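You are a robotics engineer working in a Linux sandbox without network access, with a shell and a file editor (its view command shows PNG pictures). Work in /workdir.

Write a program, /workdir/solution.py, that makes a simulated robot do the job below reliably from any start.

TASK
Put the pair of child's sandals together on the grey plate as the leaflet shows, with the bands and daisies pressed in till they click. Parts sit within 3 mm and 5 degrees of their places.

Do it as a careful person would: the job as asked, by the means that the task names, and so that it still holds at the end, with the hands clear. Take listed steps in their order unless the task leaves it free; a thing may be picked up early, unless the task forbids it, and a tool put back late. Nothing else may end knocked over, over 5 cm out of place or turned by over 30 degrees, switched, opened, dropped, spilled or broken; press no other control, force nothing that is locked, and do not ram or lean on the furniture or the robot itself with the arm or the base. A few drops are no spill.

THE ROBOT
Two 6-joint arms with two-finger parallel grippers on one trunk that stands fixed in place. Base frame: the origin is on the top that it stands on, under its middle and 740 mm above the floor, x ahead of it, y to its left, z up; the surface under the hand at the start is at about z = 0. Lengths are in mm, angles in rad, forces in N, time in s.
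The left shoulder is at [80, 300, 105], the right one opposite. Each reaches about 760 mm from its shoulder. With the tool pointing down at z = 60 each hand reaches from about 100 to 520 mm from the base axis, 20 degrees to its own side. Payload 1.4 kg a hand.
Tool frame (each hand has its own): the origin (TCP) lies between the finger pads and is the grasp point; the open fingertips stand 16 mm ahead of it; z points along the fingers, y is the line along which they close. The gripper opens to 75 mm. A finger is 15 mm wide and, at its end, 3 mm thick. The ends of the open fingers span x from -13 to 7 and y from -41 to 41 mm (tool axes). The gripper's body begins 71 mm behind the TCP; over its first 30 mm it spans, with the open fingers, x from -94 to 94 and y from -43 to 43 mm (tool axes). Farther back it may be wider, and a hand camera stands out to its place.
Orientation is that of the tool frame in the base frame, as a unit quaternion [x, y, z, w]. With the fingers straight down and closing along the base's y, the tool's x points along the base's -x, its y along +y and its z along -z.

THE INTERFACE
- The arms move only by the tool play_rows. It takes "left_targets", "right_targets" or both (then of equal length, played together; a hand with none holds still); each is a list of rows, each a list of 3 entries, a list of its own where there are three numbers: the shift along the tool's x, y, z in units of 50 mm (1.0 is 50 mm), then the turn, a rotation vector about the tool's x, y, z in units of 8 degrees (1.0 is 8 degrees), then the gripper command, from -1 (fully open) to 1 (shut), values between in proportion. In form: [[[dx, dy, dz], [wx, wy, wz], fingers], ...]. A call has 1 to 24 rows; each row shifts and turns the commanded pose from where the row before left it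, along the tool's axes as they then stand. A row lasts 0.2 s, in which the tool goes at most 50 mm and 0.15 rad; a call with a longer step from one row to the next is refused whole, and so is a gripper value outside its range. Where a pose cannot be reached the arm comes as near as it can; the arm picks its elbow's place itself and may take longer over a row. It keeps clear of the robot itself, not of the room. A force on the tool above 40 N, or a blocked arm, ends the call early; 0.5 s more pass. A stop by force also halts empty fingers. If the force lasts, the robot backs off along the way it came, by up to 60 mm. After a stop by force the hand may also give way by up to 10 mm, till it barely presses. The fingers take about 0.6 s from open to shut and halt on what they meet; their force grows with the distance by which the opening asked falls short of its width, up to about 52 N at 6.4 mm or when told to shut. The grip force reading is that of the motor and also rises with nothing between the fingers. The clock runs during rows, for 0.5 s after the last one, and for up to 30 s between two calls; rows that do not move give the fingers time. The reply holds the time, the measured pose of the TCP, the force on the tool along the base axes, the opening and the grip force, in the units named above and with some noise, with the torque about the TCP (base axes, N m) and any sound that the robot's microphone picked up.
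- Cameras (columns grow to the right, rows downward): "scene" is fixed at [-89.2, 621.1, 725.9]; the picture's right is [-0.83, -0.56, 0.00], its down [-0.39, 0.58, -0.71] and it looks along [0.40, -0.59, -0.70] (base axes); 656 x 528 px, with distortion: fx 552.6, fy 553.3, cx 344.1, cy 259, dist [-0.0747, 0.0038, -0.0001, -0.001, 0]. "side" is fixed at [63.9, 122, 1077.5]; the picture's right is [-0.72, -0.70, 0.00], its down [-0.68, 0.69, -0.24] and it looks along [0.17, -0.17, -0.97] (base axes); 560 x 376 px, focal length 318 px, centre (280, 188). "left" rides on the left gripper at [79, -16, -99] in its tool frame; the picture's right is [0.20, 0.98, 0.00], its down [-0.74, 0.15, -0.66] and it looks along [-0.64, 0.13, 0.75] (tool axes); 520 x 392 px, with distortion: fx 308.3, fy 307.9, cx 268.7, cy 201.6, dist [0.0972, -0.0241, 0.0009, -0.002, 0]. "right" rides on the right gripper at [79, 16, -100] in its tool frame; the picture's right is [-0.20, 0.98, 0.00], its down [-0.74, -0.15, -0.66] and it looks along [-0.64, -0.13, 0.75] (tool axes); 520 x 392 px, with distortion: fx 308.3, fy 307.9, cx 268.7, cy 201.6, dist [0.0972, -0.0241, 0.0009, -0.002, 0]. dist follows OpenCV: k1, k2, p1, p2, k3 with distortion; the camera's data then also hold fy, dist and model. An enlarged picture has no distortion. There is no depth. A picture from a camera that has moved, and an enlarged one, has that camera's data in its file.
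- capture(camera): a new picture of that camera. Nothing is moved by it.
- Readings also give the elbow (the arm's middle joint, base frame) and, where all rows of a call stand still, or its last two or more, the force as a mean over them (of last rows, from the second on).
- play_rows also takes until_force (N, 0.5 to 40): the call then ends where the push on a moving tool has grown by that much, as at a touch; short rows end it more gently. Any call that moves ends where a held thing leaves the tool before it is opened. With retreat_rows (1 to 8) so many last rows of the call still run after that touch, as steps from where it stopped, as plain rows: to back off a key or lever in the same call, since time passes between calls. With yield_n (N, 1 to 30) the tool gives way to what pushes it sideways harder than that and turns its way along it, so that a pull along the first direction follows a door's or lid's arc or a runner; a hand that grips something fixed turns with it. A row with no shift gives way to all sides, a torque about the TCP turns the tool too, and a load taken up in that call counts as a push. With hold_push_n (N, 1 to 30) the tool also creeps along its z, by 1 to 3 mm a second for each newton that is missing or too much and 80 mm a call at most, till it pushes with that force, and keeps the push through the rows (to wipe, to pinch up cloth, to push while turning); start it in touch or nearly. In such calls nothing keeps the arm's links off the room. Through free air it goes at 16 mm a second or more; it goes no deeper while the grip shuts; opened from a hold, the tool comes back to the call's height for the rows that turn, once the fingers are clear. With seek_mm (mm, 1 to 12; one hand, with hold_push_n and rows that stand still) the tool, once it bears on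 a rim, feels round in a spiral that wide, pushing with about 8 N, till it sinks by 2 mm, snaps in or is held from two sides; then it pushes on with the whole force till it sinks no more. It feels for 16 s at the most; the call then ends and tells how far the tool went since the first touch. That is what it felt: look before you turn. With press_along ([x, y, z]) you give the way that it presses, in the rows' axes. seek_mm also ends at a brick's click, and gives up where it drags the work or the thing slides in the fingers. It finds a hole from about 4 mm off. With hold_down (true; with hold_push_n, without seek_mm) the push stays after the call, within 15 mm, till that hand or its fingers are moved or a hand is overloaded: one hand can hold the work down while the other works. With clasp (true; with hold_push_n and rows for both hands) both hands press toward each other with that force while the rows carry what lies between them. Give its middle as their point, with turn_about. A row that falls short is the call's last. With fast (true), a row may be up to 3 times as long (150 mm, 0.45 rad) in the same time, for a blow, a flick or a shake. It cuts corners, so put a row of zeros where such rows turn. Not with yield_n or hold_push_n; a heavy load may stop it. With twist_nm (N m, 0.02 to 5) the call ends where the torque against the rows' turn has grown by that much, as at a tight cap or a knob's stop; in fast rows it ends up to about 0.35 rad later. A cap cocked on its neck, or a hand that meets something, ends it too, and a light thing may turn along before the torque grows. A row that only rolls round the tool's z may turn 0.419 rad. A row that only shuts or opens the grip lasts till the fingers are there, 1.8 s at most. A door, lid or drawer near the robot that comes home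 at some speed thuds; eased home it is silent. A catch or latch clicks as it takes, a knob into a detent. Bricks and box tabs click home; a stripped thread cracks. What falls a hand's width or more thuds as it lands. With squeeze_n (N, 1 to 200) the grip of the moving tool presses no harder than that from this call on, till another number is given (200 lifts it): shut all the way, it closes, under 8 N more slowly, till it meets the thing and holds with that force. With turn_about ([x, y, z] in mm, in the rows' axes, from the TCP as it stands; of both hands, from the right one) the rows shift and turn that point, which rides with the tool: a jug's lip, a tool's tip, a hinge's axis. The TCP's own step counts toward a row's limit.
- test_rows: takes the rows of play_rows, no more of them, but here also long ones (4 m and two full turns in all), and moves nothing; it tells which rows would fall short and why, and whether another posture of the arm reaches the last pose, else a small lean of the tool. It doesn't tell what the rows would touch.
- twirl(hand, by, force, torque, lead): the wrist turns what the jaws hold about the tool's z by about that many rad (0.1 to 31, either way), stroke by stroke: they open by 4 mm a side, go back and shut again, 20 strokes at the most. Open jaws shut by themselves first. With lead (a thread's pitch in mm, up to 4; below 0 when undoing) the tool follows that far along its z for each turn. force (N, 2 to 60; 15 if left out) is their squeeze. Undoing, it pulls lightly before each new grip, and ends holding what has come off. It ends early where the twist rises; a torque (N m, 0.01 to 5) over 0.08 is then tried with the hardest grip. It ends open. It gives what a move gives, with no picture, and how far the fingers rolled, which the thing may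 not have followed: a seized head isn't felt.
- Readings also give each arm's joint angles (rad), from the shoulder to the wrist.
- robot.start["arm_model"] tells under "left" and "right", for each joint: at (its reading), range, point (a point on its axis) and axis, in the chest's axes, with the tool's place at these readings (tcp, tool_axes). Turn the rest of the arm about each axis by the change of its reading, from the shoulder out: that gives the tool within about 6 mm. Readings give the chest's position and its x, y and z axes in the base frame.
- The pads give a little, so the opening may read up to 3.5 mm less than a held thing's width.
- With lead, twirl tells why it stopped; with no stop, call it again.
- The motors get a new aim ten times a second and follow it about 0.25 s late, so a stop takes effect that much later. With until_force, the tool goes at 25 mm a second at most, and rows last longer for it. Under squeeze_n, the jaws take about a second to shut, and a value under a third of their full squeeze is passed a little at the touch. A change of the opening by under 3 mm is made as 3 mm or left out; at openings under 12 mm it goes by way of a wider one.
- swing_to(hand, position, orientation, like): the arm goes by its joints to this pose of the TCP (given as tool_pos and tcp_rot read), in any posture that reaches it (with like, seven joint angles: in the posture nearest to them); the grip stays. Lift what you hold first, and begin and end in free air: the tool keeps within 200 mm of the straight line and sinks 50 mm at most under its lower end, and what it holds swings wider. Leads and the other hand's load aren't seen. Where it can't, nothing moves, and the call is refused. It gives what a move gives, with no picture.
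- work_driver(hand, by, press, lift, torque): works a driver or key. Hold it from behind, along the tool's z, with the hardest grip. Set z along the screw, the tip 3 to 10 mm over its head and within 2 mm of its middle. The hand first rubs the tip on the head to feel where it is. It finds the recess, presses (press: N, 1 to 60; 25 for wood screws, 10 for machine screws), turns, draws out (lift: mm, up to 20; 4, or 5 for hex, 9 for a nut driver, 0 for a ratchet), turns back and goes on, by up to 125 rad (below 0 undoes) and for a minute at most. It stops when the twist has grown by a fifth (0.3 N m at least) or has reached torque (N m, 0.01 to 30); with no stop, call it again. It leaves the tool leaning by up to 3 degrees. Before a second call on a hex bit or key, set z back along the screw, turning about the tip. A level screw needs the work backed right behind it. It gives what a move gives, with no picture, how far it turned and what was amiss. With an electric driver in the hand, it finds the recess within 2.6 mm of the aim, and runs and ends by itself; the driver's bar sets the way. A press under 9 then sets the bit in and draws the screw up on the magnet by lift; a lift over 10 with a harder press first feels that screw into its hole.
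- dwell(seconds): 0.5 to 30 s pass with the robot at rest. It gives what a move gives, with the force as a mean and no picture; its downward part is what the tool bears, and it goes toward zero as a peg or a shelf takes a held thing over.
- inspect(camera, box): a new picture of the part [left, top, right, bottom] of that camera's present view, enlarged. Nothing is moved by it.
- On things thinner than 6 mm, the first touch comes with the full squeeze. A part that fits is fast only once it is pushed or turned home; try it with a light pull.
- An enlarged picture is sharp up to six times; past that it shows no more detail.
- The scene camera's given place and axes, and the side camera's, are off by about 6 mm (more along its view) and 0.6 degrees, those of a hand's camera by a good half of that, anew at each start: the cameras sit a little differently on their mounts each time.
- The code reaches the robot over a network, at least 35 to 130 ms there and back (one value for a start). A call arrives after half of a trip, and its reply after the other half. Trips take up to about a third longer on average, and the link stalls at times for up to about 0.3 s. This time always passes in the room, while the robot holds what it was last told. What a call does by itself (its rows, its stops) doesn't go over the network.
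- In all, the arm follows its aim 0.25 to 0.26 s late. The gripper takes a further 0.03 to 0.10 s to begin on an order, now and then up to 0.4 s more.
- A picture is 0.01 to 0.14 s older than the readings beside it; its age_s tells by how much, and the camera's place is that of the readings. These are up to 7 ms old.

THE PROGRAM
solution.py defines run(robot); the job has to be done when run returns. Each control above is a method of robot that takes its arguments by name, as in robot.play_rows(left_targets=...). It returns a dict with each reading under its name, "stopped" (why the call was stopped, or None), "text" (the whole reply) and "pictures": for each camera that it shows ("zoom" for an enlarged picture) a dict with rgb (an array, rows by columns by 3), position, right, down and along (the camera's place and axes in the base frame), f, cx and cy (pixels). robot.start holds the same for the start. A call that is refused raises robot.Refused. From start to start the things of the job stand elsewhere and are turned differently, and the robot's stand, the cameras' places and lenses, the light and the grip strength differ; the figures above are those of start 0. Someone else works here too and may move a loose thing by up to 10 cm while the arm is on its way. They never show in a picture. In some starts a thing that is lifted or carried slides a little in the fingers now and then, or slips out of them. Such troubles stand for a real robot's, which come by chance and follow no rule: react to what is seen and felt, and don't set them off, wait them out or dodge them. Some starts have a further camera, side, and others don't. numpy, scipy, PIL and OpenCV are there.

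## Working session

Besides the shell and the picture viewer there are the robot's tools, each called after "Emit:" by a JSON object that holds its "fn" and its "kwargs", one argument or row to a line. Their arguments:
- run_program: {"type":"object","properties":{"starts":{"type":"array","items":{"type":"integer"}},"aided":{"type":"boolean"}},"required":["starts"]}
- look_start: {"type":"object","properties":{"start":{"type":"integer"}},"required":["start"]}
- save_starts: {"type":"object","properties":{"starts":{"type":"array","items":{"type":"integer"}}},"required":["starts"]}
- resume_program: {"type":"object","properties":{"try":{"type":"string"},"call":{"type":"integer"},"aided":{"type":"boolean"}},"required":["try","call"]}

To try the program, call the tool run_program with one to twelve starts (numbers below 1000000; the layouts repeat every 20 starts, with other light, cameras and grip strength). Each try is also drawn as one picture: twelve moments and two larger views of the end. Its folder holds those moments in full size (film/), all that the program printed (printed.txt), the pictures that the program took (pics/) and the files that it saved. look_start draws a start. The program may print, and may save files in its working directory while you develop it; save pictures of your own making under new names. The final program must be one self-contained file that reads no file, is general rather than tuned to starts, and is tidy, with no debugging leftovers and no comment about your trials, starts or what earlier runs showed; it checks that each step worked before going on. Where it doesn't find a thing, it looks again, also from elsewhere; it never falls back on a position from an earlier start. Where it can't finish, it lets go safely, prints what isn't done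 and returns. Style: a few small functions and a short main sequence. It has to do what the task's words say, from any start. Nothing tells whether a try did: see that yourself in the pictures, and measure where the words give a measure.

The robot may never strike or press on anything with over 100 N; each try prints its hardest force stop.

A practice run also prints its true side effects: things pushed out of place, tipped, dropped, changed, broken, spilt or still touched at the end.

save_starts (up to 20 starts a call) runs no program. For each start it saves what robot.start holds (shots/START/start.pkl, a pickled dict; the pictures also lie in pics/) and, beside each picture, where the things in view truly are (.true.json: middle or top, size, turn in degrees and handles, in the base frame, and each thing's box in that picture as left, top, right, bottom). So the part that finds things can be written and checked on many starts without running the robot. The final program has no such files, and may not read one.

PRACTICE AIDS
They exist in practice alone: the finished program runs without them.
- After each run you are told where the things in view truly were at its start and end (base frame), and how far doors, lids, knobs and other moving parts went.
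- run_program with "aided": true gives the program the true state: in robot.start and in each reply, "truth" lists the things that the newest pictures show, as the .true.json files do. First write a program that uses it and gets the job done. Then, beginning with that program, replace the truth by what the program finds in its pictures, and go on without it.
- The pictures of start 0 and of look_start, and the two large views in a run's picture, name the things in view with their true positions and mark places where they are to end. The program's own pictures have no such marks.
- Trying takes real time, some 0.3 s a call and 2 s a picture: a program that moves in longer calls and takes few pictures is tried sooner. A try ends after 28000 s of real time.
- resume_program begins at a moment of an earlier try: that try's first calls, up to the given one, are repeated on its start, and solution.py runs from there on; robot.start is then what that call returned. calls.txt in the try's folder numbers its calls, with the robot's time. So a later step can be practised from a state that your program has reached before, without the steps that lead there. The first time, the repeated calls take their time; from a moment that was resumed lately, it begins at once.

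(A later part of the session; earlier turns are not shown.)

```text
.                                                                                                                                                                                                                                                                                                                                                                                                                                                                                                                                                                                                                                                                                                                                                                                                                                                                                                                                                                                                                                                                                                                                                                                                                                                                                                                                                                                                                                                                                                          
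clicks 8 troubles 0 errors 0 heard []

start 57: the program ran to its end; ended at 1124 s after 967 calls; force stops 0; side effects: none; picture: runs/047_start57/film.png
truly, at the start (base frame, mm): sandal assembly plate middle [259.0, 124.0, 8.0], turned -82.0 degrees; left sandal tread middle [273.0, 307.0, 29.0], turned 0.0 degrees; left cork platform middle [273.0, 407.0, 23.0], turned 0.0 degrees; left footbed middle [273.0, 507.0, 19.0], turned 0.0 degrees; right sandal tread middle [246.0, -39.0, 29.0], turned 15.0 degrees; right cork platform middle [273.0, -157.0, 23.0], turned 0.0 degrees; right footbed middle [273.0, -257.0, 19.0], turned 0.0 degrees; instep band middle [536.0, 444.0, 17.0], turned -69.0 degrees; middle band middle [451.0, 303.0, 32.0], turned 0.0 degrees; left toe band middle [541.0, 425.0, 8.0], turned -69.0 degrees; daisy stud middle [400.0, 358.0, 21.0], turned -90.0 degrees; instep band middle [470.0, -336.0, 8.0], turned -62.0 degrees; middle band middle [451.0, -53.0, 32.0], turned 0.0 degrees; right toe band middle [440.0, -206.0, 16.0], turned -174.0 degrees; daisy stud middle [424.0, -144.0, 14.0], turned 53.0 degrees; duster middle [214.0, 655.0, 19.0], its own corners [[283.0, 700.0, 1.0], [262.0, 626.0, 18.0], [124.0, 604.0, 1.0], [127.0, 686.0, 11.0]], 24% lying open
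truly, at the end (base frame, mm): sandal assembly plate middle [259.0, 124.0, 8.0], turned -82.0 degrees; left sandal tread middle [251.0, 174.0, 21.0], turned 9.0 degrees; left cork platform middle [251.0, 174.0, 21.0], turned 9.0 degrees; left footbed middle [251.0, 174.0, 31.0], turned 9.0 degrees; right sandal tread middle [265.0, 76.0, 21.0], turned 8.0 degrees; right cork platform middle [265.0, 76.0, 21.0], turned 8.0 degrees; right footbed middle [264.0, 76.0, 31.0], turned 8.0 degrees; instep band middle [244.0, 177.0, 51.0], turned -171.0 degrees; middle band middle [284.0, 180.0, 43.0], turned 9.0 degrees; left toe band middle [323.0, 184.0, 42.0], turned 9.0 degrees; daisy stud middle [323.0, 184.0, 64.0], turned 99.0 degrees; instep band middle [259.0, 71.0, 51.0], turned -172.0 degrees; middle band middle [298.0, 81.0, 43.0], turned 8.0 degrees; right toe band middle [336.0, 89.0, 42.0], turned 8.0 degrees; daisy stud middle [336.0, 89.0, 64.0], turned 98.0 degrees; left sandal parts board middle [315.0, 408.0, 11.0], turned -90.0 degrees
9]  refine 159 daisy 0.79/202 [-0.5, -0.5, 0.5, -0.1, 0.3, 0.1] | footbed 0.90/52 [-0.4, -0.5, 0.6, -0.0, -0.0, -0.0] | instep 0.89/22  | middle 0.87/153  | toe 0.96/138 
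[949]    miss [ 0.2 -0.3  1.   0.  -0.3  0.1] 0.4
[956]  refine 160 daisy 0.95/120 [0.1, 0.7, -0.4, -0.2, 0.3, 0.2] | footbed 0.55/20 [-0.2, 0.6, 0.1, 0.1, 0.1, 0.3] | instep 0.50/0  | middle 0.96/88  | toe 0.93/39 
[959]  refine 161 daisy 0.94/116 [0.1, 0.4, -0.1, 0.1, -0.1, -0.1] | footbed 0.54/19 [0.2, 0.6, -0.1, 0.1, 0.1, -0.1] | instep 0.50/0  | middle 0.97/89  | toe 0.93/38 
[961] over [-0.43  0.32  0.54  0.07  0.05  0.15] [-0.3, -2.1, 1.9]
[962] HEARD snap
[962] press left [ 0.36 -0.29  1.  ] 0.0 20 stopped in row 15 snap [-1.89  1.45 -1.58 -0.9  -1.24  0.1 ] [-4.1, 2.9, 3.5]
[965]  refine 162 daisy 0.95/121 [-0.2, 0.5, -0.8, -0.0, 0.0, -0.0] | footbed 0.55/20 [0.1, 0.2, 0.3, 0.0, 0.0, -0.0] | instep 0.50/0  | middle 0.96/89  | toe 0.93/39 
[965]    miss [-0.1 -0.1 -0.4 -0.3 -0.3  0. ] 0.2
Both sandals are put together.
.                                                                                                                                                                                                                                                                                                                                                                                                                                                                                                                                                                                                                                                                                                                                                                                                                                                                                                                                                                                                                                                                                                                                                                                                                                                                                                                                                                                                                                                                                                          
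clicks 8 troubles 0 errors 0 heard []

start 58: the program ran to its end; ended at 1111 s after 941 calls; force stops 0; side effects: none; picture: runs/047_start58/film.png
truly, at the start (base frame, mm): sandal assembly plate middle [280.0, -75.0, 8.0], turned -90.0 degrees; left sandal tread middle [273.0, 107.0, 29.0], turned 0.0 degrees; left cork platform middle [273.0, 207.0, 23.0], turned 0.0 degrees; left footbed middle [273.0, 307.0, 19.0], turned 0.0 degrees; right sandal tread middle [262.0, -255.0, 29.0], turned 2.0 degrees; right cork platform middle [267.0, -355.0, 23.0], turned 2.0 degrees; right footbed middle [271.0, -455.0, 19.0], turned 2.0 degrees; instep band middle [451.0, 318.0, 40.0], turned 0.0 degrees; middle band middle [437.0, 56.0, 16.0], turned 90.0 degrees; left toe band middle [457.0, -55.0, 8.0], turned -105.0 degrees; daisy stud middle [400.0, 158.0, 21.0], turned -90.0 degrees; instep band middle [459.0, -517.0, 13.0], turned -86.0 degrees; middle band middle [440.0, -243.0, 32.0], turned 2.0 degrees; right toe band middle [445.0, -353.0, 31.0], turned 2.0 degrees; daisy stud middle [391.0, -300.0, 21.0], turned -88.0 degrees; right sandal parts board middle [308.0, -354.0, 11.0], turned -88.0 degrees
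truly, at the end (base frame, mm): sandal assembly plate middle [280.0, -75.0, 8.0], turned -90.0 degrees; left sandal tread middle [279.0, -25.0, 21.0], turned 0.0 degrees; left cork platform middle [279.0, -25.0, 21.0], turned 0.0 degrees; left footbed middle [279.0, -25.0, 31.0], turned 0.0 degrees; right sandal tread middle [279.0, -125.0, 21.0], turned 0.0 degrees; right cork platform middle [279.0, -124.0, 21.0], turned 0.0 degrees; right footbed middle [279.0, -124.0, 31.0], turned 0.0 degrees; instep band middle [272.0, -22.0, 51.0], turned -180.0 degrees; middle band middle [312.0, -25.0, 43.0], turned 0.0 degrees; left toe band middle [351.0, -27.0, 42.0], turned 0.0 degrees; daisy stud middle [351.0, -27.0, 64.0], turned -89.0 degrees; instep band middle [272.0, -128.0, 51.0], turned -180.0 degrees; middle band middle [312.0, -125.0, 43.0], turned -180.0 degrees; right toe band middle [351.0, -122.0, 42.0], turned 0.0 degrees; daisy stud middle [351.0, -122.0, 64.0], turned 149.0 degrees; duster middle [214.0, 455.0, 19.0], its own corners [[283.0, 500.0, 1.0], [262.0, 426.0, 18.0], [124.0, 404.0, 1.0], [127.0, 486.0, 11.0]], 24% lying open
[923]  refine 157 daisy 0.92/226 [0.6, 0.0, 0.5, -0.3, 0.3, -0.3] | footbed 0.82/44 [0.4, -0.0, 0.5, 0.0, -0.1, 0.0] | instep 0.50/0  | middle 0.95/121  | toe 0.97/167 
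[923]    miss [ 0.1  0.1  0.8 -0.2 -0.1 -0.4] 0.1
[930]  refine 158 daisy 0.98/127 [0.0, -0.2, 0.1, 0.3, -0.2, 0.2] | footbed 0.93/38 [-0.3, -1.1, 0.6, -0.0, 0.2, 0.3] | instep 0.50/0  | middle 0.91/79  | toe 0.93/36 
[933]  refine 159 daisy 0.97/122 [0.5, -0.5, -0.0, 0.1, 0.1, 0.0] | footbed 0.94/41 [0.6, -0.2, 0.1, -0.0, 0.1, -0.2] | instep 0.50/0  | middle 0.89/77  | toe 0.93/34 
[935] over [-0.16  0.25 -0.81  0.2  -0.03 -0.05] [-0.2, 0.2, 1.5]
[936] HEARD snap
[936] press right [0.39 0.28 1.  ] 0.0 20 stopped in row 14 snap [-0.4   0.07 -1.68  0.93 -1.3   0.17] [-3.4, -2.7, 3.3]
[939]  refine 160 daisy 0.97/124 [-0.0, -0.2, -1.2, 0.1, -0.1, -0.1] | footbed 0.91/39 [-0.2, 0.0, -0.3, 0.0, 0.1, 0.0] | instep 0.50/0  | middle 0.91/80  | toe 0.93/37 
[939]    miss [-0.1 -0.1 -0.3  0.1  0.7 -0.4] 0.2
Both sandals are put together.
.                                                                                                                                                                                                                                                                                                                                                                                                                                                                                                                                                                                                                                                                                                                                                                                                                                                                                                                                                                                                                                                                                                                                                                                                                                                                                                                                                                                                                                                                                                          
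clicks 8 troubles 0 errors 0 heard []

start 59: the program ran to its end; ended at 1009 s after 898 calls; force stops 0; side effects: none; picture: runs/047_start59/film.png
truly, at the start (base frame, mm): sandal assembly plate middle [271.0, 135.0, 8.0], turned -92.0 degrees; left sandal tread middle [273.0, 307.0, 29.0], turned 0.0 degrees; left cork platform middle [273.0, 407.0, 23.0], turned 0.0 degrees; left footbed middle [273.0, 507.0, 19.0], turned 0.0 degrees; right sandal tread middle [273.0, -57.0, 29.0], turned 0.0 degrees; right cork platform middle [273.0, -157.0, 23.0], turned 0.0 degrees; right footbed middle [273.0, -257.0, 19.0], turned 0.0 degrees; instep band middle [446.0, 548.0, 20.0], turned -98.0 degrees; middle band middle [451.0, 303.0, 32.0], turned 0.0 degrees; left toe band middle [499.0, 433.0, 8.0], turned 71.0 degrees; daisy stud middle [400.0, 358.0, 21.0], turned -90.0 degrees; instep band middle [484.0, -336.0, 8.0], turned -64.0 degrees; middle band middle [451.0, -53.0, 32.0], turned 0.0 degrees; right toe band middle [451.0, -163.0, 31.0], turned 0.0 degrees; daisy stud middle [409.0, -52.0, 15.0], turned -123.0 degrees; left sandal parts board middle [315.0, 408.0, 11.0], turned -90.0 degrees
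truly, at the end (base frame, mm): sandal assembly plate middle [271.0, 135.0, 8.0], turned -92.0 degrees; left sandal tread middle [271.0, 186.0, 21.0], turned -1.0 degrees; left cork platform middle [271.0, 186.0, 21.0], turned -1.0 degrees; left footbed middle [271.0, 186.0, 31.0], turned -1.0 degrees; right sandal tread middle [269.0, 87.0, 21.0], turned -2.0 degrees; right cork platform middle [268.0, 86.0, 21.0], turned -2.0 degrees; right footbed middle [268.0, 87.0, 31.0], turned -2.0 degrees; instep band middle [265.0, 190.0, 51.0], turned 179.0 degrees; middle band middle [305.0, 186.0, 43.0], turned -2.0 degrees; left toe band middle [344.0, 182.0, 42.0], turned -1.0 degrees; daisy stud middle [344.0, 182.0, 64.0], turned -91.0 degrees; middle band middle [302.0, 85.0, 43.0], turned -2.0 degrees; right toe band middle [341.0, 86.0, 42.0], turned -2.0 degrees; daisy stud middle [341.0, 86.0, 64.0], turned -92.0 degrees; left sandal parts board middle [315.0, 408.0, 11.0], turned -90.0 degrees; right sandal parts board middle [315.0, -158.0, 11.0], turned -90.0 degrees
880]  refine 145 daisy 0.95/250 [0.3, -0.2, 0.4, 0.1, 0.3, -0.0] | footbed 0.81/10 [0.2, -0.2, 0.4, -0.1, -0.0, -0.0] | instep 0.88/20  | middle 0.92/118  | toe 0.95/175 
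[880]    miss [ 0.1  0.5  0.9 -0.1  0.3  0.2] 0.5
[887]  refine 146 daisy 0.93/117 [0.5, -0.0, 0.0, -0.2, 0.3, -0.1] | footbed 0.93/37 [0.4, 0.6, 0.5, -0.1, 0.4, -0.2] | instep 0.50/0  | middle 0.95/89  | toe 0.94/46 
[890]  refine 147 daisy 0.94/114 [-0.1, -0.1, -0.0, 0.0, 0.0, -0.2] | footbed 0.90/34 [-0.4, -0.2, 0.1, -0.0, 0.2, 0.1] | instep 0.50/0  | middle 0.97/91  | toe 0.95/57 
[892] over [ 0.07 -0.51 -0.16 -0.16  0.16 -0.17] [-1.0, 0.1, 1.9]
[893] HEARD snap
[893] press left [ 0.32 -0.22  1.  ] 0.0 20 stopped in row 15 snap [-0.93 -0.47 -1.99 -0.66 -1.07 -0.25] [-3.4, 3.2, 2.3]
[896]  refine 148 daisy 0.92/117 [0.3, 0.9, -1.2, 0.0, 0.1, 0.2] | footbed 0.90/35 [0.3, 0.6, 0.3, -0.0, 0.1, 0.3] | instep 0.50/0  | middle 0.96/90  | toe 0.93/40 
[896]    miss [ 0.8  0.3 -0.4  0.1  0.4 -0.1] 0.8
Both sandals are put together.
.                                                                                                                                                                                                                                                                                                                                                                                                                                                                                                                                                                                                                                                                                                                                                                                                                                                                                                                                                                                                                                                                                                                                                                                                                                                                                                                                                                                                                                                                                                          
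clicks 8 troubles 0 errors 0 heard []

start 69: the program ran to its end; ended at 1176 s after 1008 calls; force stops 0; side effects: none; picture: runs/047_start69/film.png
truly, at the start (base frame, mm): sandal assembly plate middle [264.0, 24.0, 8.0], turned -96.0 degrees; left sandal tread middle [273.0, 207.0, 29.0], turned 0.0 degrees; left cork platform middle [273.0, 307.0, 23.0], turned 0.0 degrees; left footbed middle [273.0, 407.0, 19.0], turned 0.0 degrees; right sandal tread middle [179.0, -113.0, 21.0], turned -155.0 degrees; right cork platform middle [260.0, -272.0, 23.0], turned 3.0 degrees; right footbed middle [264.0, -372.0, 19.0], turned 3.0 degrees; instep band middle [513.0, 432.0, 8.0], turned -23.0 degrees; middle band middle [443.0, 257.0, 30.0], turned -95.0 degrees; left toe band middle [495.0, 335.0, 8.0], turned 78.0 degrees; daisy stud middle [429.0, 138.0, 12.0], turned 177.0 degrees; instep band middle [442.0, -375.0, 40.0], turned 3.0 degrees; middle band middle [433.0, -160.0, 32.0], turned 3.0 degrees; right toe band middle [438.0, -270.0, 31.0], turned 3.0 degrees; daisy stud middle [386.0, -180.0, 15.0], turned -80.0 degrees; left sandal parts board middle [315.0, 308.0, 11.0], turned -90.0 degrees
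truly, at the end (base frame, mm): sandal assembly plate middle [264.0, 24.0, 8.0], turned -96.0 degrees; left sandal tread middle [268.0, 75.0, 21.0], turned -5.0 degrees; left cork platform middle [268.0, 75.0, 21.0], turned -5.0 degrees; left footbed middle [267.0, 75.0, 31.0], turned -5.0 degrees; right sandal tread middle [258.0, -26.0, 21.0], turned -6.0 degrees; right cork platform middle [258.0, -26.0, 21.0], turned -6.0 degrees; right footbed middle [258.0, -26.0, 31.0], turned -6.0 degrees; instep band middle [262.0, 79.0, 51.0], turned 175.0 degrees; middle band middle [301.0, 72.0, 43.0], turned -5.0 degrees; left toe band middle [340.0, 66.0, 42.0], turned 175.0 degrees; daisy stud middle [340.0, 66.0, 64.0], turned -154.0 degrees; instep band middle [252.0, -29.0, 51.0], turned 174.0 degrees; middle band middle [292.0, -30.0, 43.0], turned -6.0 degrees; right toe band middle [331.0, -31.0, 42.0], turned -6.0 degrees; daisy stud middle [331.0, -31.0, 64.0], turned 155.0 degrees; left sandal parts board middle [315.0, 308.0, 11.0], turned -90.0 degrees
0]  refine 163 daisy 0.98/234 [0.3, 0.7, 0.7, 0.8, -0.2, 0.9] | footbed 0.67/41 [0.1, 0.3, 0.6, -0.0, -0.2, 0.0] | instep 0.67/3  | middle 0.98/146  | toe 0.97/157 
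[990]    miss [ 0.1 -0.2  0.7  0.3 -0.1  1.2] 0.2
[997]  refine 164 daisy 0.91/114 [0.9, 0.2, 0.3, -0.5, -0.2, 0.0] | footbed 0.91/38 [1.1, 0.8, 0.5, -0.1, 0.0, -0.0] | instep 0.50/0  | middle 0.95/83  | toe 0.93/39 
[1000]  refine 165 daisy 0.89/112 [-0.1, 0.4, -0.2, -0.1, 0.1, 0.1] | footbed 0.48/18 [0.0, -0.1, -0.5, 0.0, -0.0, 0.1] | instep 0.50/0  | middle 0.97/84  | toe 0.93/37 
[1002] over [-0.11  0.79 -0.73  0.16  0.24 -0.24] [-0.7, 0.3, 1.6]
[1003] HEARD snap
[1003] press left [ 0.27 -0.23  1.  ] 0.0 20 stopped in row 14 snap [-0.42  0.65 -2.81 -0.35 -1.39 -0.45] [-3.2, 3.8, 3.2]
[1006]  refine 166 daisy 0.93/115 [1.0, 1.4, -1.4, 0.1, 0.3, -0.1] | footbed 0.86/35 [1.0, 0.8, -0.1, -0.1, 0.2, 0.3] | instep 0.50/0  | middle 0.97/86  | toe 0.93/37 
[1006]    miss [-0.  -0.5 -0.1  0.  -0.1  0.8] 0.5
Both sandals are put together.
.                                                                                                                                                                                                                                                                                                                                                                                                                                                                                                                                                                                                                                                                                                                                                                                                                                                                                                                                                                                                                                                                                                                                                                                                                                                                                                                                                                                                                                                                                                          
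clicks 8 troubles 1 errors 0 heard []

start 65: the program ran to its end; ended at 1117 s after 1021 calls; force stops 0; side effects: none; picture: runs/047_start65/film.png
truly, at the start (base frame, mm): sandal assembly plate middle [267.0, -71.0, 8.0], turned -89.0 degrees; left sandal tread middle [188.0, 54.0, 25.0], turned 35.0 degrees; left cork platform middle [257.0, 211.0, 23.0], turned 1.0 degrees; left footbed middle [256.0, 311.0, 19.0], turned 1.0 degrees; right sandal tread middle [296.0, -215.0, 25.0], turned 7.0 degrees; right cork platform middle [274.0, -365.0, 23.0], turned 1.0 degrees; right footbed middle [275.0, -465.0, 19.0], turned 1.0 degrees; instep band middle [407.0, 365.0, 13.0], turned -132.0 degrees; middle band middle [436.0, 109.0, 32.0], turned 1.0 degrees; left toe band middle [545.0, 198.0, 8.0], turned 82.0 degrees; daisy stud middle [348.0, 69.0, 15.0], turned -19.0 degrees; instep band middle [463.0, -466.0, 20.0], turned -19.0 degrees; middle band middle [450.0, -258.0, 32.0], turned 1.0 degrees; right toe band middle [453.0, -415.0, 15.0], turned -40.0 degrees; daisy stud middle [394.0, -294.0, 15.0], turned 7.0 degrees; right sandal parts board middle [316.0, -365.0, 11.0], turned -89.0 degrees
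truly, at the end (base frame, mm): sandal assembly plate middle [267.0, -71.0, 8.0], turned -89.0 degrees; left sandal tread middle [266.0, -21.0, 21.0], turned 1.0 degrees; left cork platform middle [267.0, -21.0, 21.0], turned 1.0 degrees; left footbed middle [267.0, -21.0, 31.0], turned 1.0 degrees; right sandal tread middle [267.0, -122.0, 21.0], turned 1.0 degrees; right cork platform middle [267.0, -122.0, 21.0], turned 1.0 degrees; right footbed middle [267.0, -122.0, 31.0], turned 1.0 degrees; instep band middle [260.0, -18.0, 51.0], turned -179.0 degrees; middle band middle [300.0, -21.0, 43.0], turned 1.0 degrees; left toe band middle [339.0, -22.0, 42.0], turned -179.0 degrees; daisy stud middle [339.0, -22.0, 64.0], turned -29.0 degrees; instep band middle [261.0, -126.0, 51.0], turned -179.0 degrees; middle band middle [301.0, -122.0, 43.0], turned -179.0 degrees; right toe band middle [340.0, -119.0, 42.0], turned 1.0 degrees; daisy stud middle [340.0, -119.0, 64.0], turned -89.0 degrees; duster middle [214.0, 455.0, 19.0], its own corners [[283.0, 500.0, 1.0], [262.0, 426.0, 18.0], [124.0, 404.0, 1.0], [127.0, 486.0, 11.0]], 24% lying open
 158 daisy 0.95/246 [0.3, -1.0, 0.1, -1.4, -0.2, 1.5] | footbed 0.95/84 [0.0, -0.7, 0.2, -0.1, -0.0, 0.0] | instep 0.61/24  | middle 0.93/161  | toe 0.96/168 
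[1003]    miss [-0.  -0.2  0.7  0.2 -0.1  0.6] 0.2
[1010]  refine 159 daisy 0.96/120 [-0.1, -0.6, -0.3, 0.2, -0.2, 0.4] | footbed 0.94/41 [-0.4, -1.0, -0.6, 0.0, 0.1, 0.3] | instep 0.50/0  | middle 0.88/77  | toe 0.93/38 
[1013]  refine 160 daisy 0.97/117 [-0.1, 0.1, 0.5, 0.1, -0.0, -0.0] | footbed 0.93/38 [-0.0, 0.2, 0.5, -0.1, -0.0, -0.1] | instep 0.50/0  | middle 0.86/75  | toe 0.93/37 
[1015] over [-0.06 -0.29 -0.37  0.02 -0.15 -0.  ] [0.2, -0.6, 0.3]
[1016] HEARD snap
[1016] press right [0.36 0.2  1.  ] 0.0 20 stopped in row 14 snap [-0.3  -1.15 -3.02  0.56 -1.15 -0.01] [-4.0, -2.5, 2.6]
[1019]  refine 161 daisy 0.96/119 [-0.1, -0.2, -1.6, 0.0, 0.1, 0.1] | footbed 0.91/38 [0.1, 0.1, -0.6, 0.1, 0.1, -0.0] | instep 0.50/0  | middle 0.88/77  | toe 0.93/37 
[1019]    miss [-0.1  0.1  0.1 -0.2 -0.2  0.8] 0.2
Both sandals are put together.
.                                                                                                                                                                                                                                                                                                                                                                                                                                                                                                                                                                                                                                                                                                                                                                                                                                                                                                                                                                                                                                                                                                                                                                                                                                                                                                                                                                                                                                                                                                          
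clicks 8 troubles 2 errors 0 heard []

start 66: the program ran to its end; ended at 1072 s after 951 calls; force stops 0; side effects: none; picture: runs/047_start66/film.png
truly, at the start (base frame, mm): sandal assembly plate middle [327.0, -9.0, 8.0], turned -90.0 degrees; left sandal tread middle [319.0, 192.0, 29.0], turned 1.0 degrees; left cork platform middle [317.0, 292.0, 23.0], turned 1.0 degrees; left footbed middle [314.0, 392.0, 19.0], turned 1.0 degrees; right sandal tread middle [292.0, -130.0, 26.0], turned -143.0 degrees; right cork platform middle [320.0, -291.0, 23.0], turned 0.0 degrees; right footbed middle [320.0, -391.0, 19.0], turned 0.0 degrees; instep band middle [500.0, 422.0, 23.0], turned 68.0 degrees; middle band middle [582.0, 305.0, 8.0], turned 63.0 degrees; left toe band middle [494.0, 302.0, 31.0], turned 1.0 degrees; daisy stud middle [471.0, 196.0, 15.0], turned 120.0 degrees; instep band middle [463.0, -355.0, 16.0], turned 59.0 degrees; middle band middle [498.0, -187.0, 32.0], turned 0.0 degrees; right toe band middle [498.0, -297.0, 31.0], turned 0.0 degrees; daisy stud middle [447.0, -242.0, 21.0], turned -90.0 degrees; left sandal parts board middle [359.0, 293.0, 11.0], turned -89.0 degrees
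truly, at the end (base frame, mm): sandal assembly plate middle [327.0, -9.0, 8.0], turned -90.0 degrees; left sandal tread middle [327.0, 42.0, 21.0], turned 0.0 degrees; left cork platform middle [326.0, 42.0, 21.0], turned 0.0 degrees; left footbed middle [326.0, 42.0, 31.0], turned 0.0 degrees; right sandal tread middle [327.0, -57.0, 21.0], turned 0.0 degrees; right cork platform middle [327.0, -58.0, 21.0], turned 0.0 degrees; right footbed middle [327.0, -57.0, 31.0], turned 0.0 degrees; instep band middle [320.0, 46.0, 51.0], turned -179.0 degrees; middle band middle [360.0, 42.0, 43.0], turned 0.0 degrees; left toe band middle [399.0, 40.0, 42.0], turned 0.0 degrees; daisy stud middle [399.0, 40.0, 64.0], turned 90.0 degrees; instep band middle [320.0, -61.0, 51.0], turned 179.0 degrees; middle band middle [360.0, -58.0, 43.0], turned 0.0 degrees; right toe band middle [399.0, -56.0, 42.0], turned 0.0 degrees; daisy stud middle [399.0, -56.0, 64.0], turned -90.0 degrees; left sandal parts board middle [359.0, 293.0, 11.0], turned -89.0 degrees
.2
[933]  refine 153 daisy 0.94/240 [0.6, 0.1, 0.6, -1.0, 0.6, -0.1] | footbed 0.70/20 [0.6, -0.0, 0.5, -0.0, -0.1, 0.1] | instep 0.87/44  | middle 0.91/134  | toe 0.95/169 
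[933]    miss [-0.2 -0.1  1.1  0.1 -0.   0. ] 0.2
[940]  refine 154 daisy 0.95/118 [0.2, -0.1, 0.3, 0.5, 0.3, 0.3] | footbed 0.93/39 [-0.5, -0.0, 0.3, 0.1, 0.2, 0.5] | instep 0.50/0  | middle 0.93/84  | toe 0.93/39 
[943]  refine 155 daisy 0.92/112 [0.4, -0.2, 0.3, 0.2, 0.1, -0.0] | footbed 0.93/38 [0.6, 0.0, 0.6, 0.0, 0.0, -0.2] | instep 0.50/0  | middle 0.92/83  | toe 0.93/36 
[945] over [ 0.84  0.81  2.95 -0.03 -0.07 -0.04] [0.3, -0.1, 1.5]
[946] HEARD snap
[946] press right [0.28 0.16 1.  ] 0.0 20 stopped in row 20 snap [-1.09 -2.27 -3.66  1.5  -2.11 -0.04] [-4.7, -2.8, 3.2]
[949]  refine 156 daisy 0.94/117 [0.1, -1.5, -1.0, -0.1, 0.1, 0.1] | footbed 0.93/39 [0.6, -1.0, -0.4, 0.1, 0.0, -0.2] | instep 0.50/0  | middle 0.91/81  | toe 0.93/36 
[949]    miss [-0.7  0.6  0.7  0.2 -0.4  0.2] 0.9
Both sandals are put together.
.                                                                                                                                                                                                                                                                                                                                                                                                                                                                                                                                                                                                                                                                                                                                                                                                                                                                                                                                                                                                                                                                                                                                                                                                                                                                                                                                                                                                                                                                                                          
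clicks 8 troubles 0 errors 0 heard []

start 70: the program ran to its end; ended at 2523 s after 2220 calls; force stops 0; side effects: none; picture: runs/047_start70/film.png
truly, at the start (base frame, mm): sandal assembly plate middle [330.0, -75.0, 8.0], turned -90.0 degrees; left sandal tread middle [275.0, 54.0, 26.0], turned 42.0 degrees; left cork platform middle [323.0, 207.0, 23.0], turned 0.0 degrees; left footbed middle [323.0, 307.0, 19.0], turned 0.0 degrees; right sandal tread middle [269.0, -236.0, 26.0], turned -179.0 degrees; right cork platform middle [317.0, -365.0, 23.0], turned 3.0 degrees; right footbed middle [322.0, -465.0, 19.0], turned 3.0 degrees; instep band middle [478.0, 372.0, 13.0], turned -114.0 degrees; middle band middle [501.0, 103.0, 32.0], turned 0.0 degrees; left toe band middle [546.0, 220.0, 25.0], turned 86.0 degrees; daisy stud middle [462.0, 93.0, 15.0], turned -29.0 degrees; instep band middle [553.0, -469.0, 8.0], turned -166.0 degrees; middle band middle [490.0, -252.0, 32.0], turned 3.0 degrees; right toe band middle [495.0, -362.0, 31.0], turned 3.0 degrees; daisy stud middle [453.0, -300.0, 17.0], turned -92.0 degrees; right sandal parts board middle [359.0, -363.0, 11.0], turned -87.0 degrees
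truly, at the end (base frame, mm): sandal assembly plate middle [330.0, -75.0, 8.0], turned -90.0 degrees; left sandal tread middle [328.0, -24.0, 21.0], turned 1.0 degrees; left cork platform middle [328.0, -24.0, 21.0], turned 2.0 degrees; left footbed middle [329.0, -24.0, 31.0], turned 2.0 degrees; right sandal tread middle [331.0, -125.0, 21.0], turned 0.0 degrees; right cork platform middle [331.0, -125.0, 21.0], turned 0.0 degrees; right footbed middle [331.0, -125.0, 31.0], turned 0.0 degrees; instep band middle [322.0, -20.0, 51.0], turned 1.0 degrees; middle band middle [362.0, -23.0, 43.0], turned 1.0 degrees; left toe band middle [549.0, 199.0, 13.0], turned -40.0 degrees; daisy stud middle [462.0, 93.0, 15.0], turned -29.0 degrees; instep band middle [324.0, -129.0, 51.0], turned 180.0 degrees; middle band middle [364.0, -125.0, 43.0], turned 0.0 degrees; right toe band middle [304.0, 98.0, 16.0], turned 130.0 degrees; daisy stud middle [454.0, -301.0, 17.0], turned -93.0 degrees; duster middle [264.0, 455.0, 19.0], its own corners [[333.0, 500.0, 1.0], [312.0, 426.0, 18.0], [174.0, 404.0, 1.0], [177.0, 486.0, 11.0]], 24% lying open
.9 16.4 -2.8 -0.4 -0.2] 2.2
[2168]    miss [ 0.3 -1.5 14.5 -0.2  0.3 -0.4] 1.6
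[2171] in stopped in row 2  None
[2171]    miss [-0.5  2.1 13.1  0.8  0.  -0. ] 2.3
[2173]  refine 376 toe 0.64/89 [0.6, -1.0, 0.2, -2.5, -1.2, 0.8] | footbed 0.49/35 [0.2, -0.2, 0.2, 0.0, -0.0, -0.0] | instep 0.86/162  | middle 0.91/197 
[2173]    miss [-0.1  1.3 13.2 -1.8 -1.1  0.9] 1.1
[2175] hand over [-3.87 29.77  6.79] 3.15 [ 281.  -39.  162.   24. -108.   54.]
[2184]  refine 377 toe 0.57/74 [1.2, 1.1, 0.7, -0.5, -0.4, 0.0]
[2188]  refine 378 toe 0.60/76 [-0.8, -0.6, -1.0, -0.0, 1.8, -0.1]
[2190] closed in [-0.93  0.19  0.26  0.01  0.11  0.05] None
[2192] grip left width 8.4 for 3.15 force 32.9
[2197]  refine 379 toe 0.47/88 [2.3, 1.9, -4.9, 4.1, 10.2, 5.3]
[2197]  refine 380 toe 0.70/135 [-0.2, -1.1, -0.1, 0.1, -0.1, 0.2]
[2197] put down [ 305.  104.   31. -149.  -61.  -79.]
[2202] way left 3
Stopped: the left toe could not be set in: it would not go home. Not done: left toe, right toe, left daisy, right daisy
.                                                                                                                                                                                                                                                                                                                                                                                                                                                                                                                                                                                                                                                                                                                                                                                                                                                                                                                                                                                                                                                                                                                                                                                                                                                                                                                                                                                                                                                                                                          
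clicks 4 troubles 0 errors 0 heard []
```

```bash
cd /workdir; wc -l src/*.py; cat runs/047_start70/printed.txt | cut -c1-220 | head -150
```

```text
   136 src/a_kin.py
   220 src/b_shapes.py
   388 src/c_vision.py
   189 src/d_find.py
   128 src/e_robot.py
    77 src/f_scene.py
    91 src/g_survey.py
   145 src/h_room.py
   198 src/i_plan.py
   172 src/j_hands.py
   233 src/k_job.py
    33 src/l_main.py
  2010 total
[88] calibrated [('cork', [0.98, 1088.0]), ('footbed', [0.98, 1708.0]), ('footbed', [0.96, 948.0]), ('cork', [1.0, 656.0]), ('plate', [0.87, 3569.0])]
== checkpoint 87 (0, 'tread', 'left') t=93
[88] pick tread left left [-34.    3.2   0.7] 55.7 tilt 5.0 at [272.  56.  14.   3.   4.  42.] skew [0. 0. 0.] cost 0.17
[94]  refine 1 tread 0.97/99 [-1.0, -0.2, 0.5, -0.2, 0.1, 0.1]
[97]  refine 2 tread 0.97/100 [-0.6, -0.7, -0.5, -0.0, 0.0, -0.2]
[99] closed in [-0.45  1.28  0.83  0.05  0.07  0.04] None
[101] grip left width 51.6 for 55.7 force 7.7
[104]  refine 3 tread 0.88/65 [1.1, -0.5, 0.7, 0.8, 0.3, -1.5]
[110]  refine 4 tread 0.92/182 [0.4, 0.5, 0.8, -1.7, 0.5, 0.4] | plate 0.96/311 [-0.8, 0.3, -0.8, 0.1, -0.1, 0.0]
[110]    miss [ 2.4 -0.7 34.5 -2.3  0.5  0.6] 3.2
[114]  refine 5 tread 0.96/190 [0.4, 0.2, -0.2, 0.0, 0.1, 0.0] | plate 0.95/266 [0.5, -0.0, 0.3, -0.1, 0.0, 0.0]
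[114]    miss [-1.  -0.  17.3  0.2 -0.1 -0.1] 1.1
[118]  refine 6 tread 0.97/182 [-0.4, -0.6, 0.3, -0.1, 0.0, -0.1] | plate 0.94/271 [0.1, -0.1, -0.1, -0.1, 0.0, -0.0]
[118]    miss [-0.3 -0.7 11.7 -0.1 -0.1 -0.1] 0.9
[122] in None None
[122]    miss [-2.9 -0.5 -0.  -0.3  0.6 -0.2] 3.1
[124]  refine 7 tread 0.98/177 [1.1, 0.8, 0.5, -0.3, -0.9, 0.1] | plate 0.94/222 [0.1, -0.2, -0.0, -0.1, 0.0, -0.0]
[124]    miss [-1.9  0.6  0.5 -0.5 -0.3 -0.1] 2.0
[129]  refine 8 tread 0.98/228 [0.3, 0.7, 0.8, 1.0, 0.4, 0.4] | plate 0.96/205 [-0.4, 0.6, 0.9, -0.0, -0.0, -0.0]
[129]    miss [-1.2  0.7  0.4  0.5  0.1  0.4] 1.9
== checkpoint 127 (1, 'tread', 'right') t=157
[129] pick tread right right [-34.   -3.2   0.7] 55.7 tilt 16.0 at [ 268. -237.   14.    2.  -20. -178.] skew [0. 0. 0.] cost 0.17
[135]  refine 9 tread 0.97/101 [-1.4, 0.3, -0.1, 0.0, 0.0, 0.2]
[138]  refine 10 tread 0.97/99 [0.9, -0.9, -0.2, -0.0, -0.1, -0.2]
[140] closed in [ 0.82  0.87 -0.1   0.23 -0.14  0.18] None
[142] grip right width 50.1 for 55.7 force 10.5
[145]  refine 11 tread 0.92/64 [-1.4, 0.2, 1.1, 0.6, 0.2, 0.4]
[145] put down [157.  51.   0.   0.   0. -88.]
[147] way right 2
[151] pick tread right left [-34.   -3.2   0.7] 55.7 tilt 16.0 at [158.  53.   2.   0.   0. -88.] skew [0. 0. 0.] cost 0.17
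[157]  refine 12 tread 0.98/124 [-1.5, 2.0, -2.1, -0.4, -0.1, -0.4]
[160]  refine 13 tread 0.97/133 [-0.3, -0.2, -0.2, -0.0, 0.2, 0.0]
[162] closed in [ 0.4   0.46  0.19  0.03 -0.19 -0.02] None
[164] grip left width 51.0 for 55.7 force 8.2
[167]  refine 14 tread 0.92/86 [-0.2, -0.1, -0.0, 0.3, -0.3, -0.4]
[169] way left 2
[173]  refine 15 tread 0.83/168 [-0.5, -0.6, 0.5, -0.2, 0.1, -0.1] | plate 0.85/152 [0.4, -0.5, -0.2, -0.0, 0.0, 0.2] | tread 0.97/151 
[173]    miss [-3.8 -3.1 34.5 -0.5  0.3 -0.8] 6.1
[177]  refine 16 tread 0.96/207 [-0.8, -0.6, -0.0, 0.1, 0.1, -0.2] | plate 0.88/142 [0.4, -0.1, 0.0, 0.0, -0.0, -0.1] | tread 0.94/146 
[177]    miss [-0.4 -1.5 18.5 -0.   0.1 -0.3] 2.0
[181]  refine 17 tread 0.95/194 [-0.3, -0.0, -0.5, 0.2, 0.1, -0.1] | plate 0.90/147 [-0.3, -0.0, 0.6, -0.0, 0.0, 0.0] | tread 0.88/145 
[181]    miss [ 0.5 -0.2 10.1  0.3 -0.1  0.1] 0.7
[185] in None None
[185]    miss [-0.1  2.5 -1.7  0.3  0.3  0.2] 2.7
[187]  refine 18 tread 0.93/186 [1.0, -0.1, 0.9, -0.2, -0.2, 0.2] | plate 0.83/100 [-0.3, 0.2, -0.9, 0.1, 0.1, 0.1] | tread 0.90/137 
[187]    miss [ 1.1  2.2  0.1 -0.   0.   0.2] 2.9
[191]  refine 19 tread 0.94/214 [-0.6, -0.1, -0.6, 0.3, 0.1, -0.1] | plate 0.89/162 [0.4, -0.4, 0.9, -0.1, -0.0, -0.0] | tread 0.92/131 
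[191]    miss [ 0.4  3.6 15.3  0.3  0.1  0.3] 4.1
[195]  refine 20 tread 0.93/210 [1.2, 0.8, 0.6, -0.4, -0.1, 0.2] | plate 0.87/146 [-0.3, -0.4, -0.7, -0.1, -0.1, -0.1] | tread 0.92/149 
[195]    miss [ 2.8 -1.  16.4 -0.6 -0.2  0.3] 3.4
[198] in stopped in row 3  None
[198]    miss [ 1.1 -0.3  0.1 -0.   0.1  0. ] 1.1
[200]  refine 21 tread 0.96/189 [-0.0, -0.4, 0.5, 0.0, -0.2, 0.1] | plate 0.80/84 [-0.1, 0.2, -0.2, 0.0, -0.0, 0.1] | tread 0.89/136 
[200]    miss [ 1.1 -0.9  0.8 -0.1 -0.1  0.1] 1.5
[205]  refine 22 tread 0.98/247 [-0.3, 0.2, -0.1, 0.2, 0.1, -0.1] | plate 0.83/93 [0.2, -0.4, 0.7, 0.1, 0.1, 0.1] | tread 0.97/191 
[205]    miss [ 0.6 -0.4  0.2  0.  -0.  -0.1] 0.9
== checkpoint 203 (2, 'cork', 'left') t=237
[205] pick cork left left [-34.    3.2   3. ] 55.7 tilt 0.0 at [320. 208.  16.   0.   0.   1.] skew [0. 0. 0.] cost 0.17
[211]  refine 23 cork 0.97/96 [-0.9, -0.2, 0.0, -0.1, 0.0, 0.1]
[214]  refine 24 cork 0.97/96 [-0.2, 0.9, -0.4, 0.1, 0.0, 0.0]
[216] closed in [-1.28  0.84  0.04  0.14  0.37  0.04] None
[218] grip left width 56.6 for 55.7 force 13.7
[221]  refine 25 cork 0.97/80 [-0.0, -0.6, 1.4, -0.0, 0.1, -0.1]
[227]  refine 26 cork 0.87/128 [-0.4, -0.5, 0.5, -0.3, 0.1, -0.1] | plate 0.82/51 [-0.5, 1.3, -1.2, 0.1, 0.2, -0.1] | tread 0.97/115  | tread 0.88/93 
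[227]    miss [ 1.  -2.1 45.1 -0.5 -0.3 -0.3] 2.6
[231]  refine 27 cork 0.98/128 [0.4, 0.5, -0.3, 0.2, -0.0, 0.2] | plate 0.91/29 [0.4, -0.4, 0.3, 0.1, -0.0, 0.1] | tread 0.97/109  | tread 0.94/74 
[231]    miss [ 0.3 -0.8 30.  -0.3 -0.2 -0.3] 1.1
[235]  refine 28 cork 0.98/128 [-0.2, 0.2, -0.1, 0.1, 0.1, -0.0] | plate 0.89/28 [0.3, -0.1, 0.0, 0.0, -0.0, -0.0] | tread 0.88/103  | tread 0.89/71 
[235]    miss [-0.3 -0.2 20.9 -0.1  0.   0.3] 0.7
[239] in None None
[239]    miss [-0.4  0.6 13.1  0.1  0.1 -0.1] 0.9
[241]  refine 29 cork 0.98/128 [0.1, -0.2, 0.2, 0.1, -0.3, 0.3] | plate 0.92/30 [-0.1, 0.5, -0.2, 0.1, 0.0, -0.0] | tread 0.76/88  | tread 0.84/83 
[241]    miss [-0.2 -0.1 13.4  0.1 -0.3  0.2] 0.3
[243] in None None
[243]    miss [-1.  -0.4 -0.8 -0.1 -0.  -0.1] 1.2
[245]  refine 30 cork 0.70/80 [-0.1, 0.2, 0.6, -0.3, 0.2, 0.4] | plate 0.91/37 [-0.0, -0.5, -0.2, -0.4, 0.0, 0.0] | tread 0.30/0  | tread 0.88/113 
[245]    miss [-1.   0.2  0.4 -0.   0.1  0.2] 1.1
[250]  refine 31 cork 0.69/144 [0.3, 0.5, 0.4, 0.2, -0.2, -0.2] | plate 0.95/55 [0.1, 0.3, 0.8, 0.0, 0.0, -0.0] | tread 0.83/46  | tread 0.88/69 
[250]    miss [-0.9  0.4 -0.1  0.1 -0.1  0.1] 1.0
== checkpoint 248 (3, 'cork', 'right') t=278
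[250] pick cork right right [-34.   -3.2   3. ] 55.7 tilt 0.0 at [ 317. -362.   16.    0.    0.    3.] skew [0. 0. 0.] cost 0.17
[256]  refine 32 cork 0.98/128 [-1.1, -0.5, -0.0, -0.3, 0.1, 0.1]
[259]  refine 33 cork 0.97/96 [-0.5, -0.6, -0.6, -0.0, 0.1, -0.3]
[261] closed in [ 0.84 -0.11  0.27 -0.14 -0.2   0.35] None
[263] grip right width 56.5 for 55.7 force 13.7
[266]  refine 34 cork 0.96/64 [0.4, 0.6, 0.9, 0.2, -0.0, -0.0]
[273]  refine 35 cork 0.86/112 [-0.2, 0.5, -0.0, 0.0, 0.0, -0.1] | cork 0.79/128 [-0.7, 0.1, -0.6, 0.1, -0.0, -0.3] | plate 0.86/16  | tread 0.90/34 
[273]    miss [ 3.2 -0.3 44.8  0.  -0.5  1. ] 3.6
[277]  refine 36 cork 0.98/128 [0.3, -0.8, -0.5, -0.2, 0.0, -0.1] | cork 0.77/112 [0.4, 0.7, 0.0, 0.1, -0.0, 0.0] | plate 0.84/13  | tread 0.96/66 
[277]    miss [ 0.5 -1.9 28.6 -0.3 -0.2 -0.1] 2.1
[281]  refine 37 cork 0.98/128 [0.1, -0.2, 0.2, 0.2, 0.0, -0.1] | cork 0.77/112 [-0.4, 0.1, -0.4, 0.0, 0.0, -0.0] | plate 0.85/14  | tread 0.96/61 
[281]    miss [ 1.  -0.3 22.9 -0.1 -0.3 -0.1] 1.1
[285] in None None
[285]    miss [-0.2 -0.3 13.2  0.  -0.1  0. ] 0.4
[287]  refine 38 cork 0.97/112 [-0.0, 0.1, 0.2, 0.0, -0.2, -0.3] | cork 0.77/112 [0.2, -0.7, 0.3, -0.1, -0.1, 0.0] | plate 0.89/22  | tread 0.84/71 
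[287]    miss [-0.4  0.4 13.   0.1 -0.2 -0.3] 0.8
[289] in None None
[289]    miss [-0.4 -0.3 -1.5 -0.  -0.1 -0.1] 0.5
[291]  refine 39 cork 0.57/64 [-0.2, 0.4, 0.7, 0.4, 0.1, -0.1] | cork 0.74/96 [-0.1, 0.2, -0.3, 0.1, 0.0, -0.1] | plate 0.92/33  | tread 0.50/0 
[291]    miss [-0.5  0.  -0.4  0.3 -0.1 -0.2] 0.6
[296]  refine 40 cork 0.66/128 [0.1, -0.6, 1.3, -0.4, -0.0, -0.0] | cork 0.74/96 [0.1, -0.3, 0.9, -0.1, 0.0, 0.0] | plate 0.95/51  | tread 0.28/2 
[296]    miss [-0.6 -0.3 -0.  -0.  -0.1 -0.2] 0.8
== checkpoint 294 (4, 'footbed', 'left') t=326
[296] pick footbed left left [-34.    3.2  -1. ] 55.7 tilt 0.0 at [319. 308.  16.  -0.   0.   0.] skew [0. 0. 0.] cost 0.17
[302]  refine 41 footbed 0.96/228 [-1.4, 1.6, -0.2, 0.1, 0.1, 0.4]
[305]  refine 42 footbed 0.89/181 [0.2, -0.6, 0.1, 0.1, -0.1, -0.2]
[307] closed in [-0.1   0.   -0.18 -0.38 -0.05  0.24] None
[309] grip left width 56.6 for 55.7 force 14.4
[312]  refine 43 footbed 0.97/121 [0.9, -0.5, 1.6, 0.2, -0.2, -0.5]
[314] way left 2
[319]  refine 44 footbed 0.95/313 [-0.2, -0.3, 0.1, -0.3, 0.2, 0.0] | cork 0.94/48 [0.0, -0.3, -0.5, 0.0, -0.1, 0.2] | cork 0.87/128  | plate 0.89/22 
[319]    miss [-3.9 -0.9 31.2 -0.4  0.4 -0.9] 4.3
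[323]  refine 45 footbed 0.97/287 [-0.5, -0.5, 0.0, -0.0, 0.1, -0.1] | cork 0.50/0 [0.2, -0.0, -0.0, -0.1, -0.0, -0.0] | cork 0.81/80  | plate 0.90/25 
[323]    miss [ 0.2 -0.9 15.6  0.1 -0.2 -0.1] 1.1
[327]  refine 46 footbed 0.99/278 [-0.4, -0.4, -0.0, -0.0, -0.0, -0.1] | cork 0.50/0 [-0.5, -0.0, -0.1, -0.1, 0.1, -0.0] | cork 0.81/80  | plate 0.92/30 
[327]    miss [0.2 0.  8.1 0.2 0.1 0. ] 0.2
[330] in stopped in row 3  None
[330]    miss [-0.8 -0.2  1.7 -0.7 -0.1  0.1] 0.8
[332]  refine 47 footbed 0.99/273 [0.8, 0.6, 0.4, 0.3, -0.7, 0.4] | cork 0.50/0 [-0.0, 0.0, -0.0, 0.1, -0.1, 0.1] | cork 0.81/80  | plate 0.91/38 
[332]    miss [ 0.2  0.4  2.  -0.5 -0.8  0.4] 0.9
[336]  refine 48 footbed 0.97/293 [-0.2, 0.0, -0.4, 0.1, 0.0, -0.1] | cork 0.92/32 [0.2, 0.1, 0.4, 0.0, -0.1, 0.0] | cork 0.81/80  | plate 0.90/25 
[336]    miss [-0.3  1.1 13.9 -0.  -0.3  0.5] 1.6
[340]  refine 49 footbed 0.98/281 [0.7, 0.4, 0.3, -0.1, -0.1, 0.1] | cork 0.50/0 [-0.0, -0.3, -0.7, -0.1, 0.1, -0.0] | cork 0.81/80  | plate 0.92/30 
[340]    miss [ 0.3  0.3  9.3  0.3 -0.   0.5] 0.8
[343] in stopped in row 3  None
[343]    miss [ 1.4 -1.   2.9 -0.4 -0.2 -0. ] 1.7
[345]  refine 50 footbed 0.98/254 [-0.5, -0.6, 0.1, -0.0, -0.1, -0.0] | cork 0.50/0 [0.1, 0.2, 0.2, 0.1, -0.0, 0.0] | cork 0.81/80  | plate 0.90/35 
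[345]    miss [ 0.7 -1.7  2.8 -0.5 -0.3 -0. ] 1.9
[349]  refine 51 footbed 0.97/285 [-0.2, 0.0, -0.5, 0.1, 0.1, 0.0] | cork 0.50/0 [0.2, -0.0, 0.6, -0.1, 0.0, -0.0] | cork 0.81/80  | plate 0.87/24 
[349]    miss [-0.7 -0.1 13.1  0.1  0.1 -0. ] 0.7
[353]  refine 52 footbed 0.98/284 [-0.2, -0.2, 0.3, -0.1, 0.0, -0.1] | cork 0.50/0 [-0.0, -0.3, -0.7, -0.1, -0.1, -0.0] | cork 0.81/80  | plate 0.92/32 
[353]    miss [ 0.  -0.9 10.3 -0.1  0.   0. ] 0.9
[356] in stopped in row 2  None
[356]    miss [-0.8 -0.1  1.4 -0.   0.3 -0.1] 0.8
[358]  refine 53 footbed 0.98/237 [0.6, 0.2, 0.1, 0.1, -0.3, 0.2] | cork 0.50/0 [-0.3, 0.1, -0.0, 0.1, 0.1, 0.0] | cork 0.81/80  | plate 0.94/41 
[358]    miss [ 0.   0.1  1.5  0.1 -0.1  0.1] 0.2
[363]  refine 54 footbed 0.99/341 [0.2, -0.1, -0.8, 0.1, -0.1, 0.0] | cork 0.50/0 [0.1, 0.3, 0.4, 0.1, -0.0, 0.0] | cork 0.81/80  | plate 0.94/47 
[363]    miss [ 0.1 -0.2  0.2  0.1 -0.1  0.1] 0.4
== checkpoint 361 (5, 'footbed', 'right') t=384
[363] pick footbed right right [-34.   -3.2  -1. ] 55.7 tilt 0.0 at [ 322. -462.   16.   -0.   -0.    3.] skew [0. 0. 0.] cost 0.17
[369]  refine 55 footbed 0.88/177 [-2.2, -1.4, 1.2, -0.2, 0.3, -0.1]
[372]  refine 56 footbed 0.86/176 [0.4, 0.5, -0.3, 0.0, -0.1, 0.0]
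[374] closed in [ 0.33 -0.75  0.89 -0.14 -0.12  0.11] None
[376] grip right width 56.4 for 55.7 force 12.2
[379]  refine 57 footbed 0.75/100 [1.0, 0.2, -0.7, -1.9, 0.2, -0.1]
[381] way right 2
[386]  refine 58 footbed 0.85/348 [-0.4, -0.2, 0.5, 1.7, -0.0, -0.2] | footbed 0.97/138 [0.2, 0.4, 0.1, 0.1, 0.0, -0.3] | cork 0.59/48  | plate 0.88/20 
[386]    miss [-0.7 -1.8 31.6  1.2 -0.1  0.8] 2.8
[390]  refine 59 footbed 0.93/389 [0.3, -0.3, -0.0, 0.1, 0.0, -0.3] | footbed 0.97/165 [-0.6, -0.1, -0.3, -0.1, 0.0, -0.0] | cork 0.94/48  | plate 0.91/29 
[390]    miss [ 1.6 -0.9 15.1  0.1 -0.1  0. ] 1.8
```

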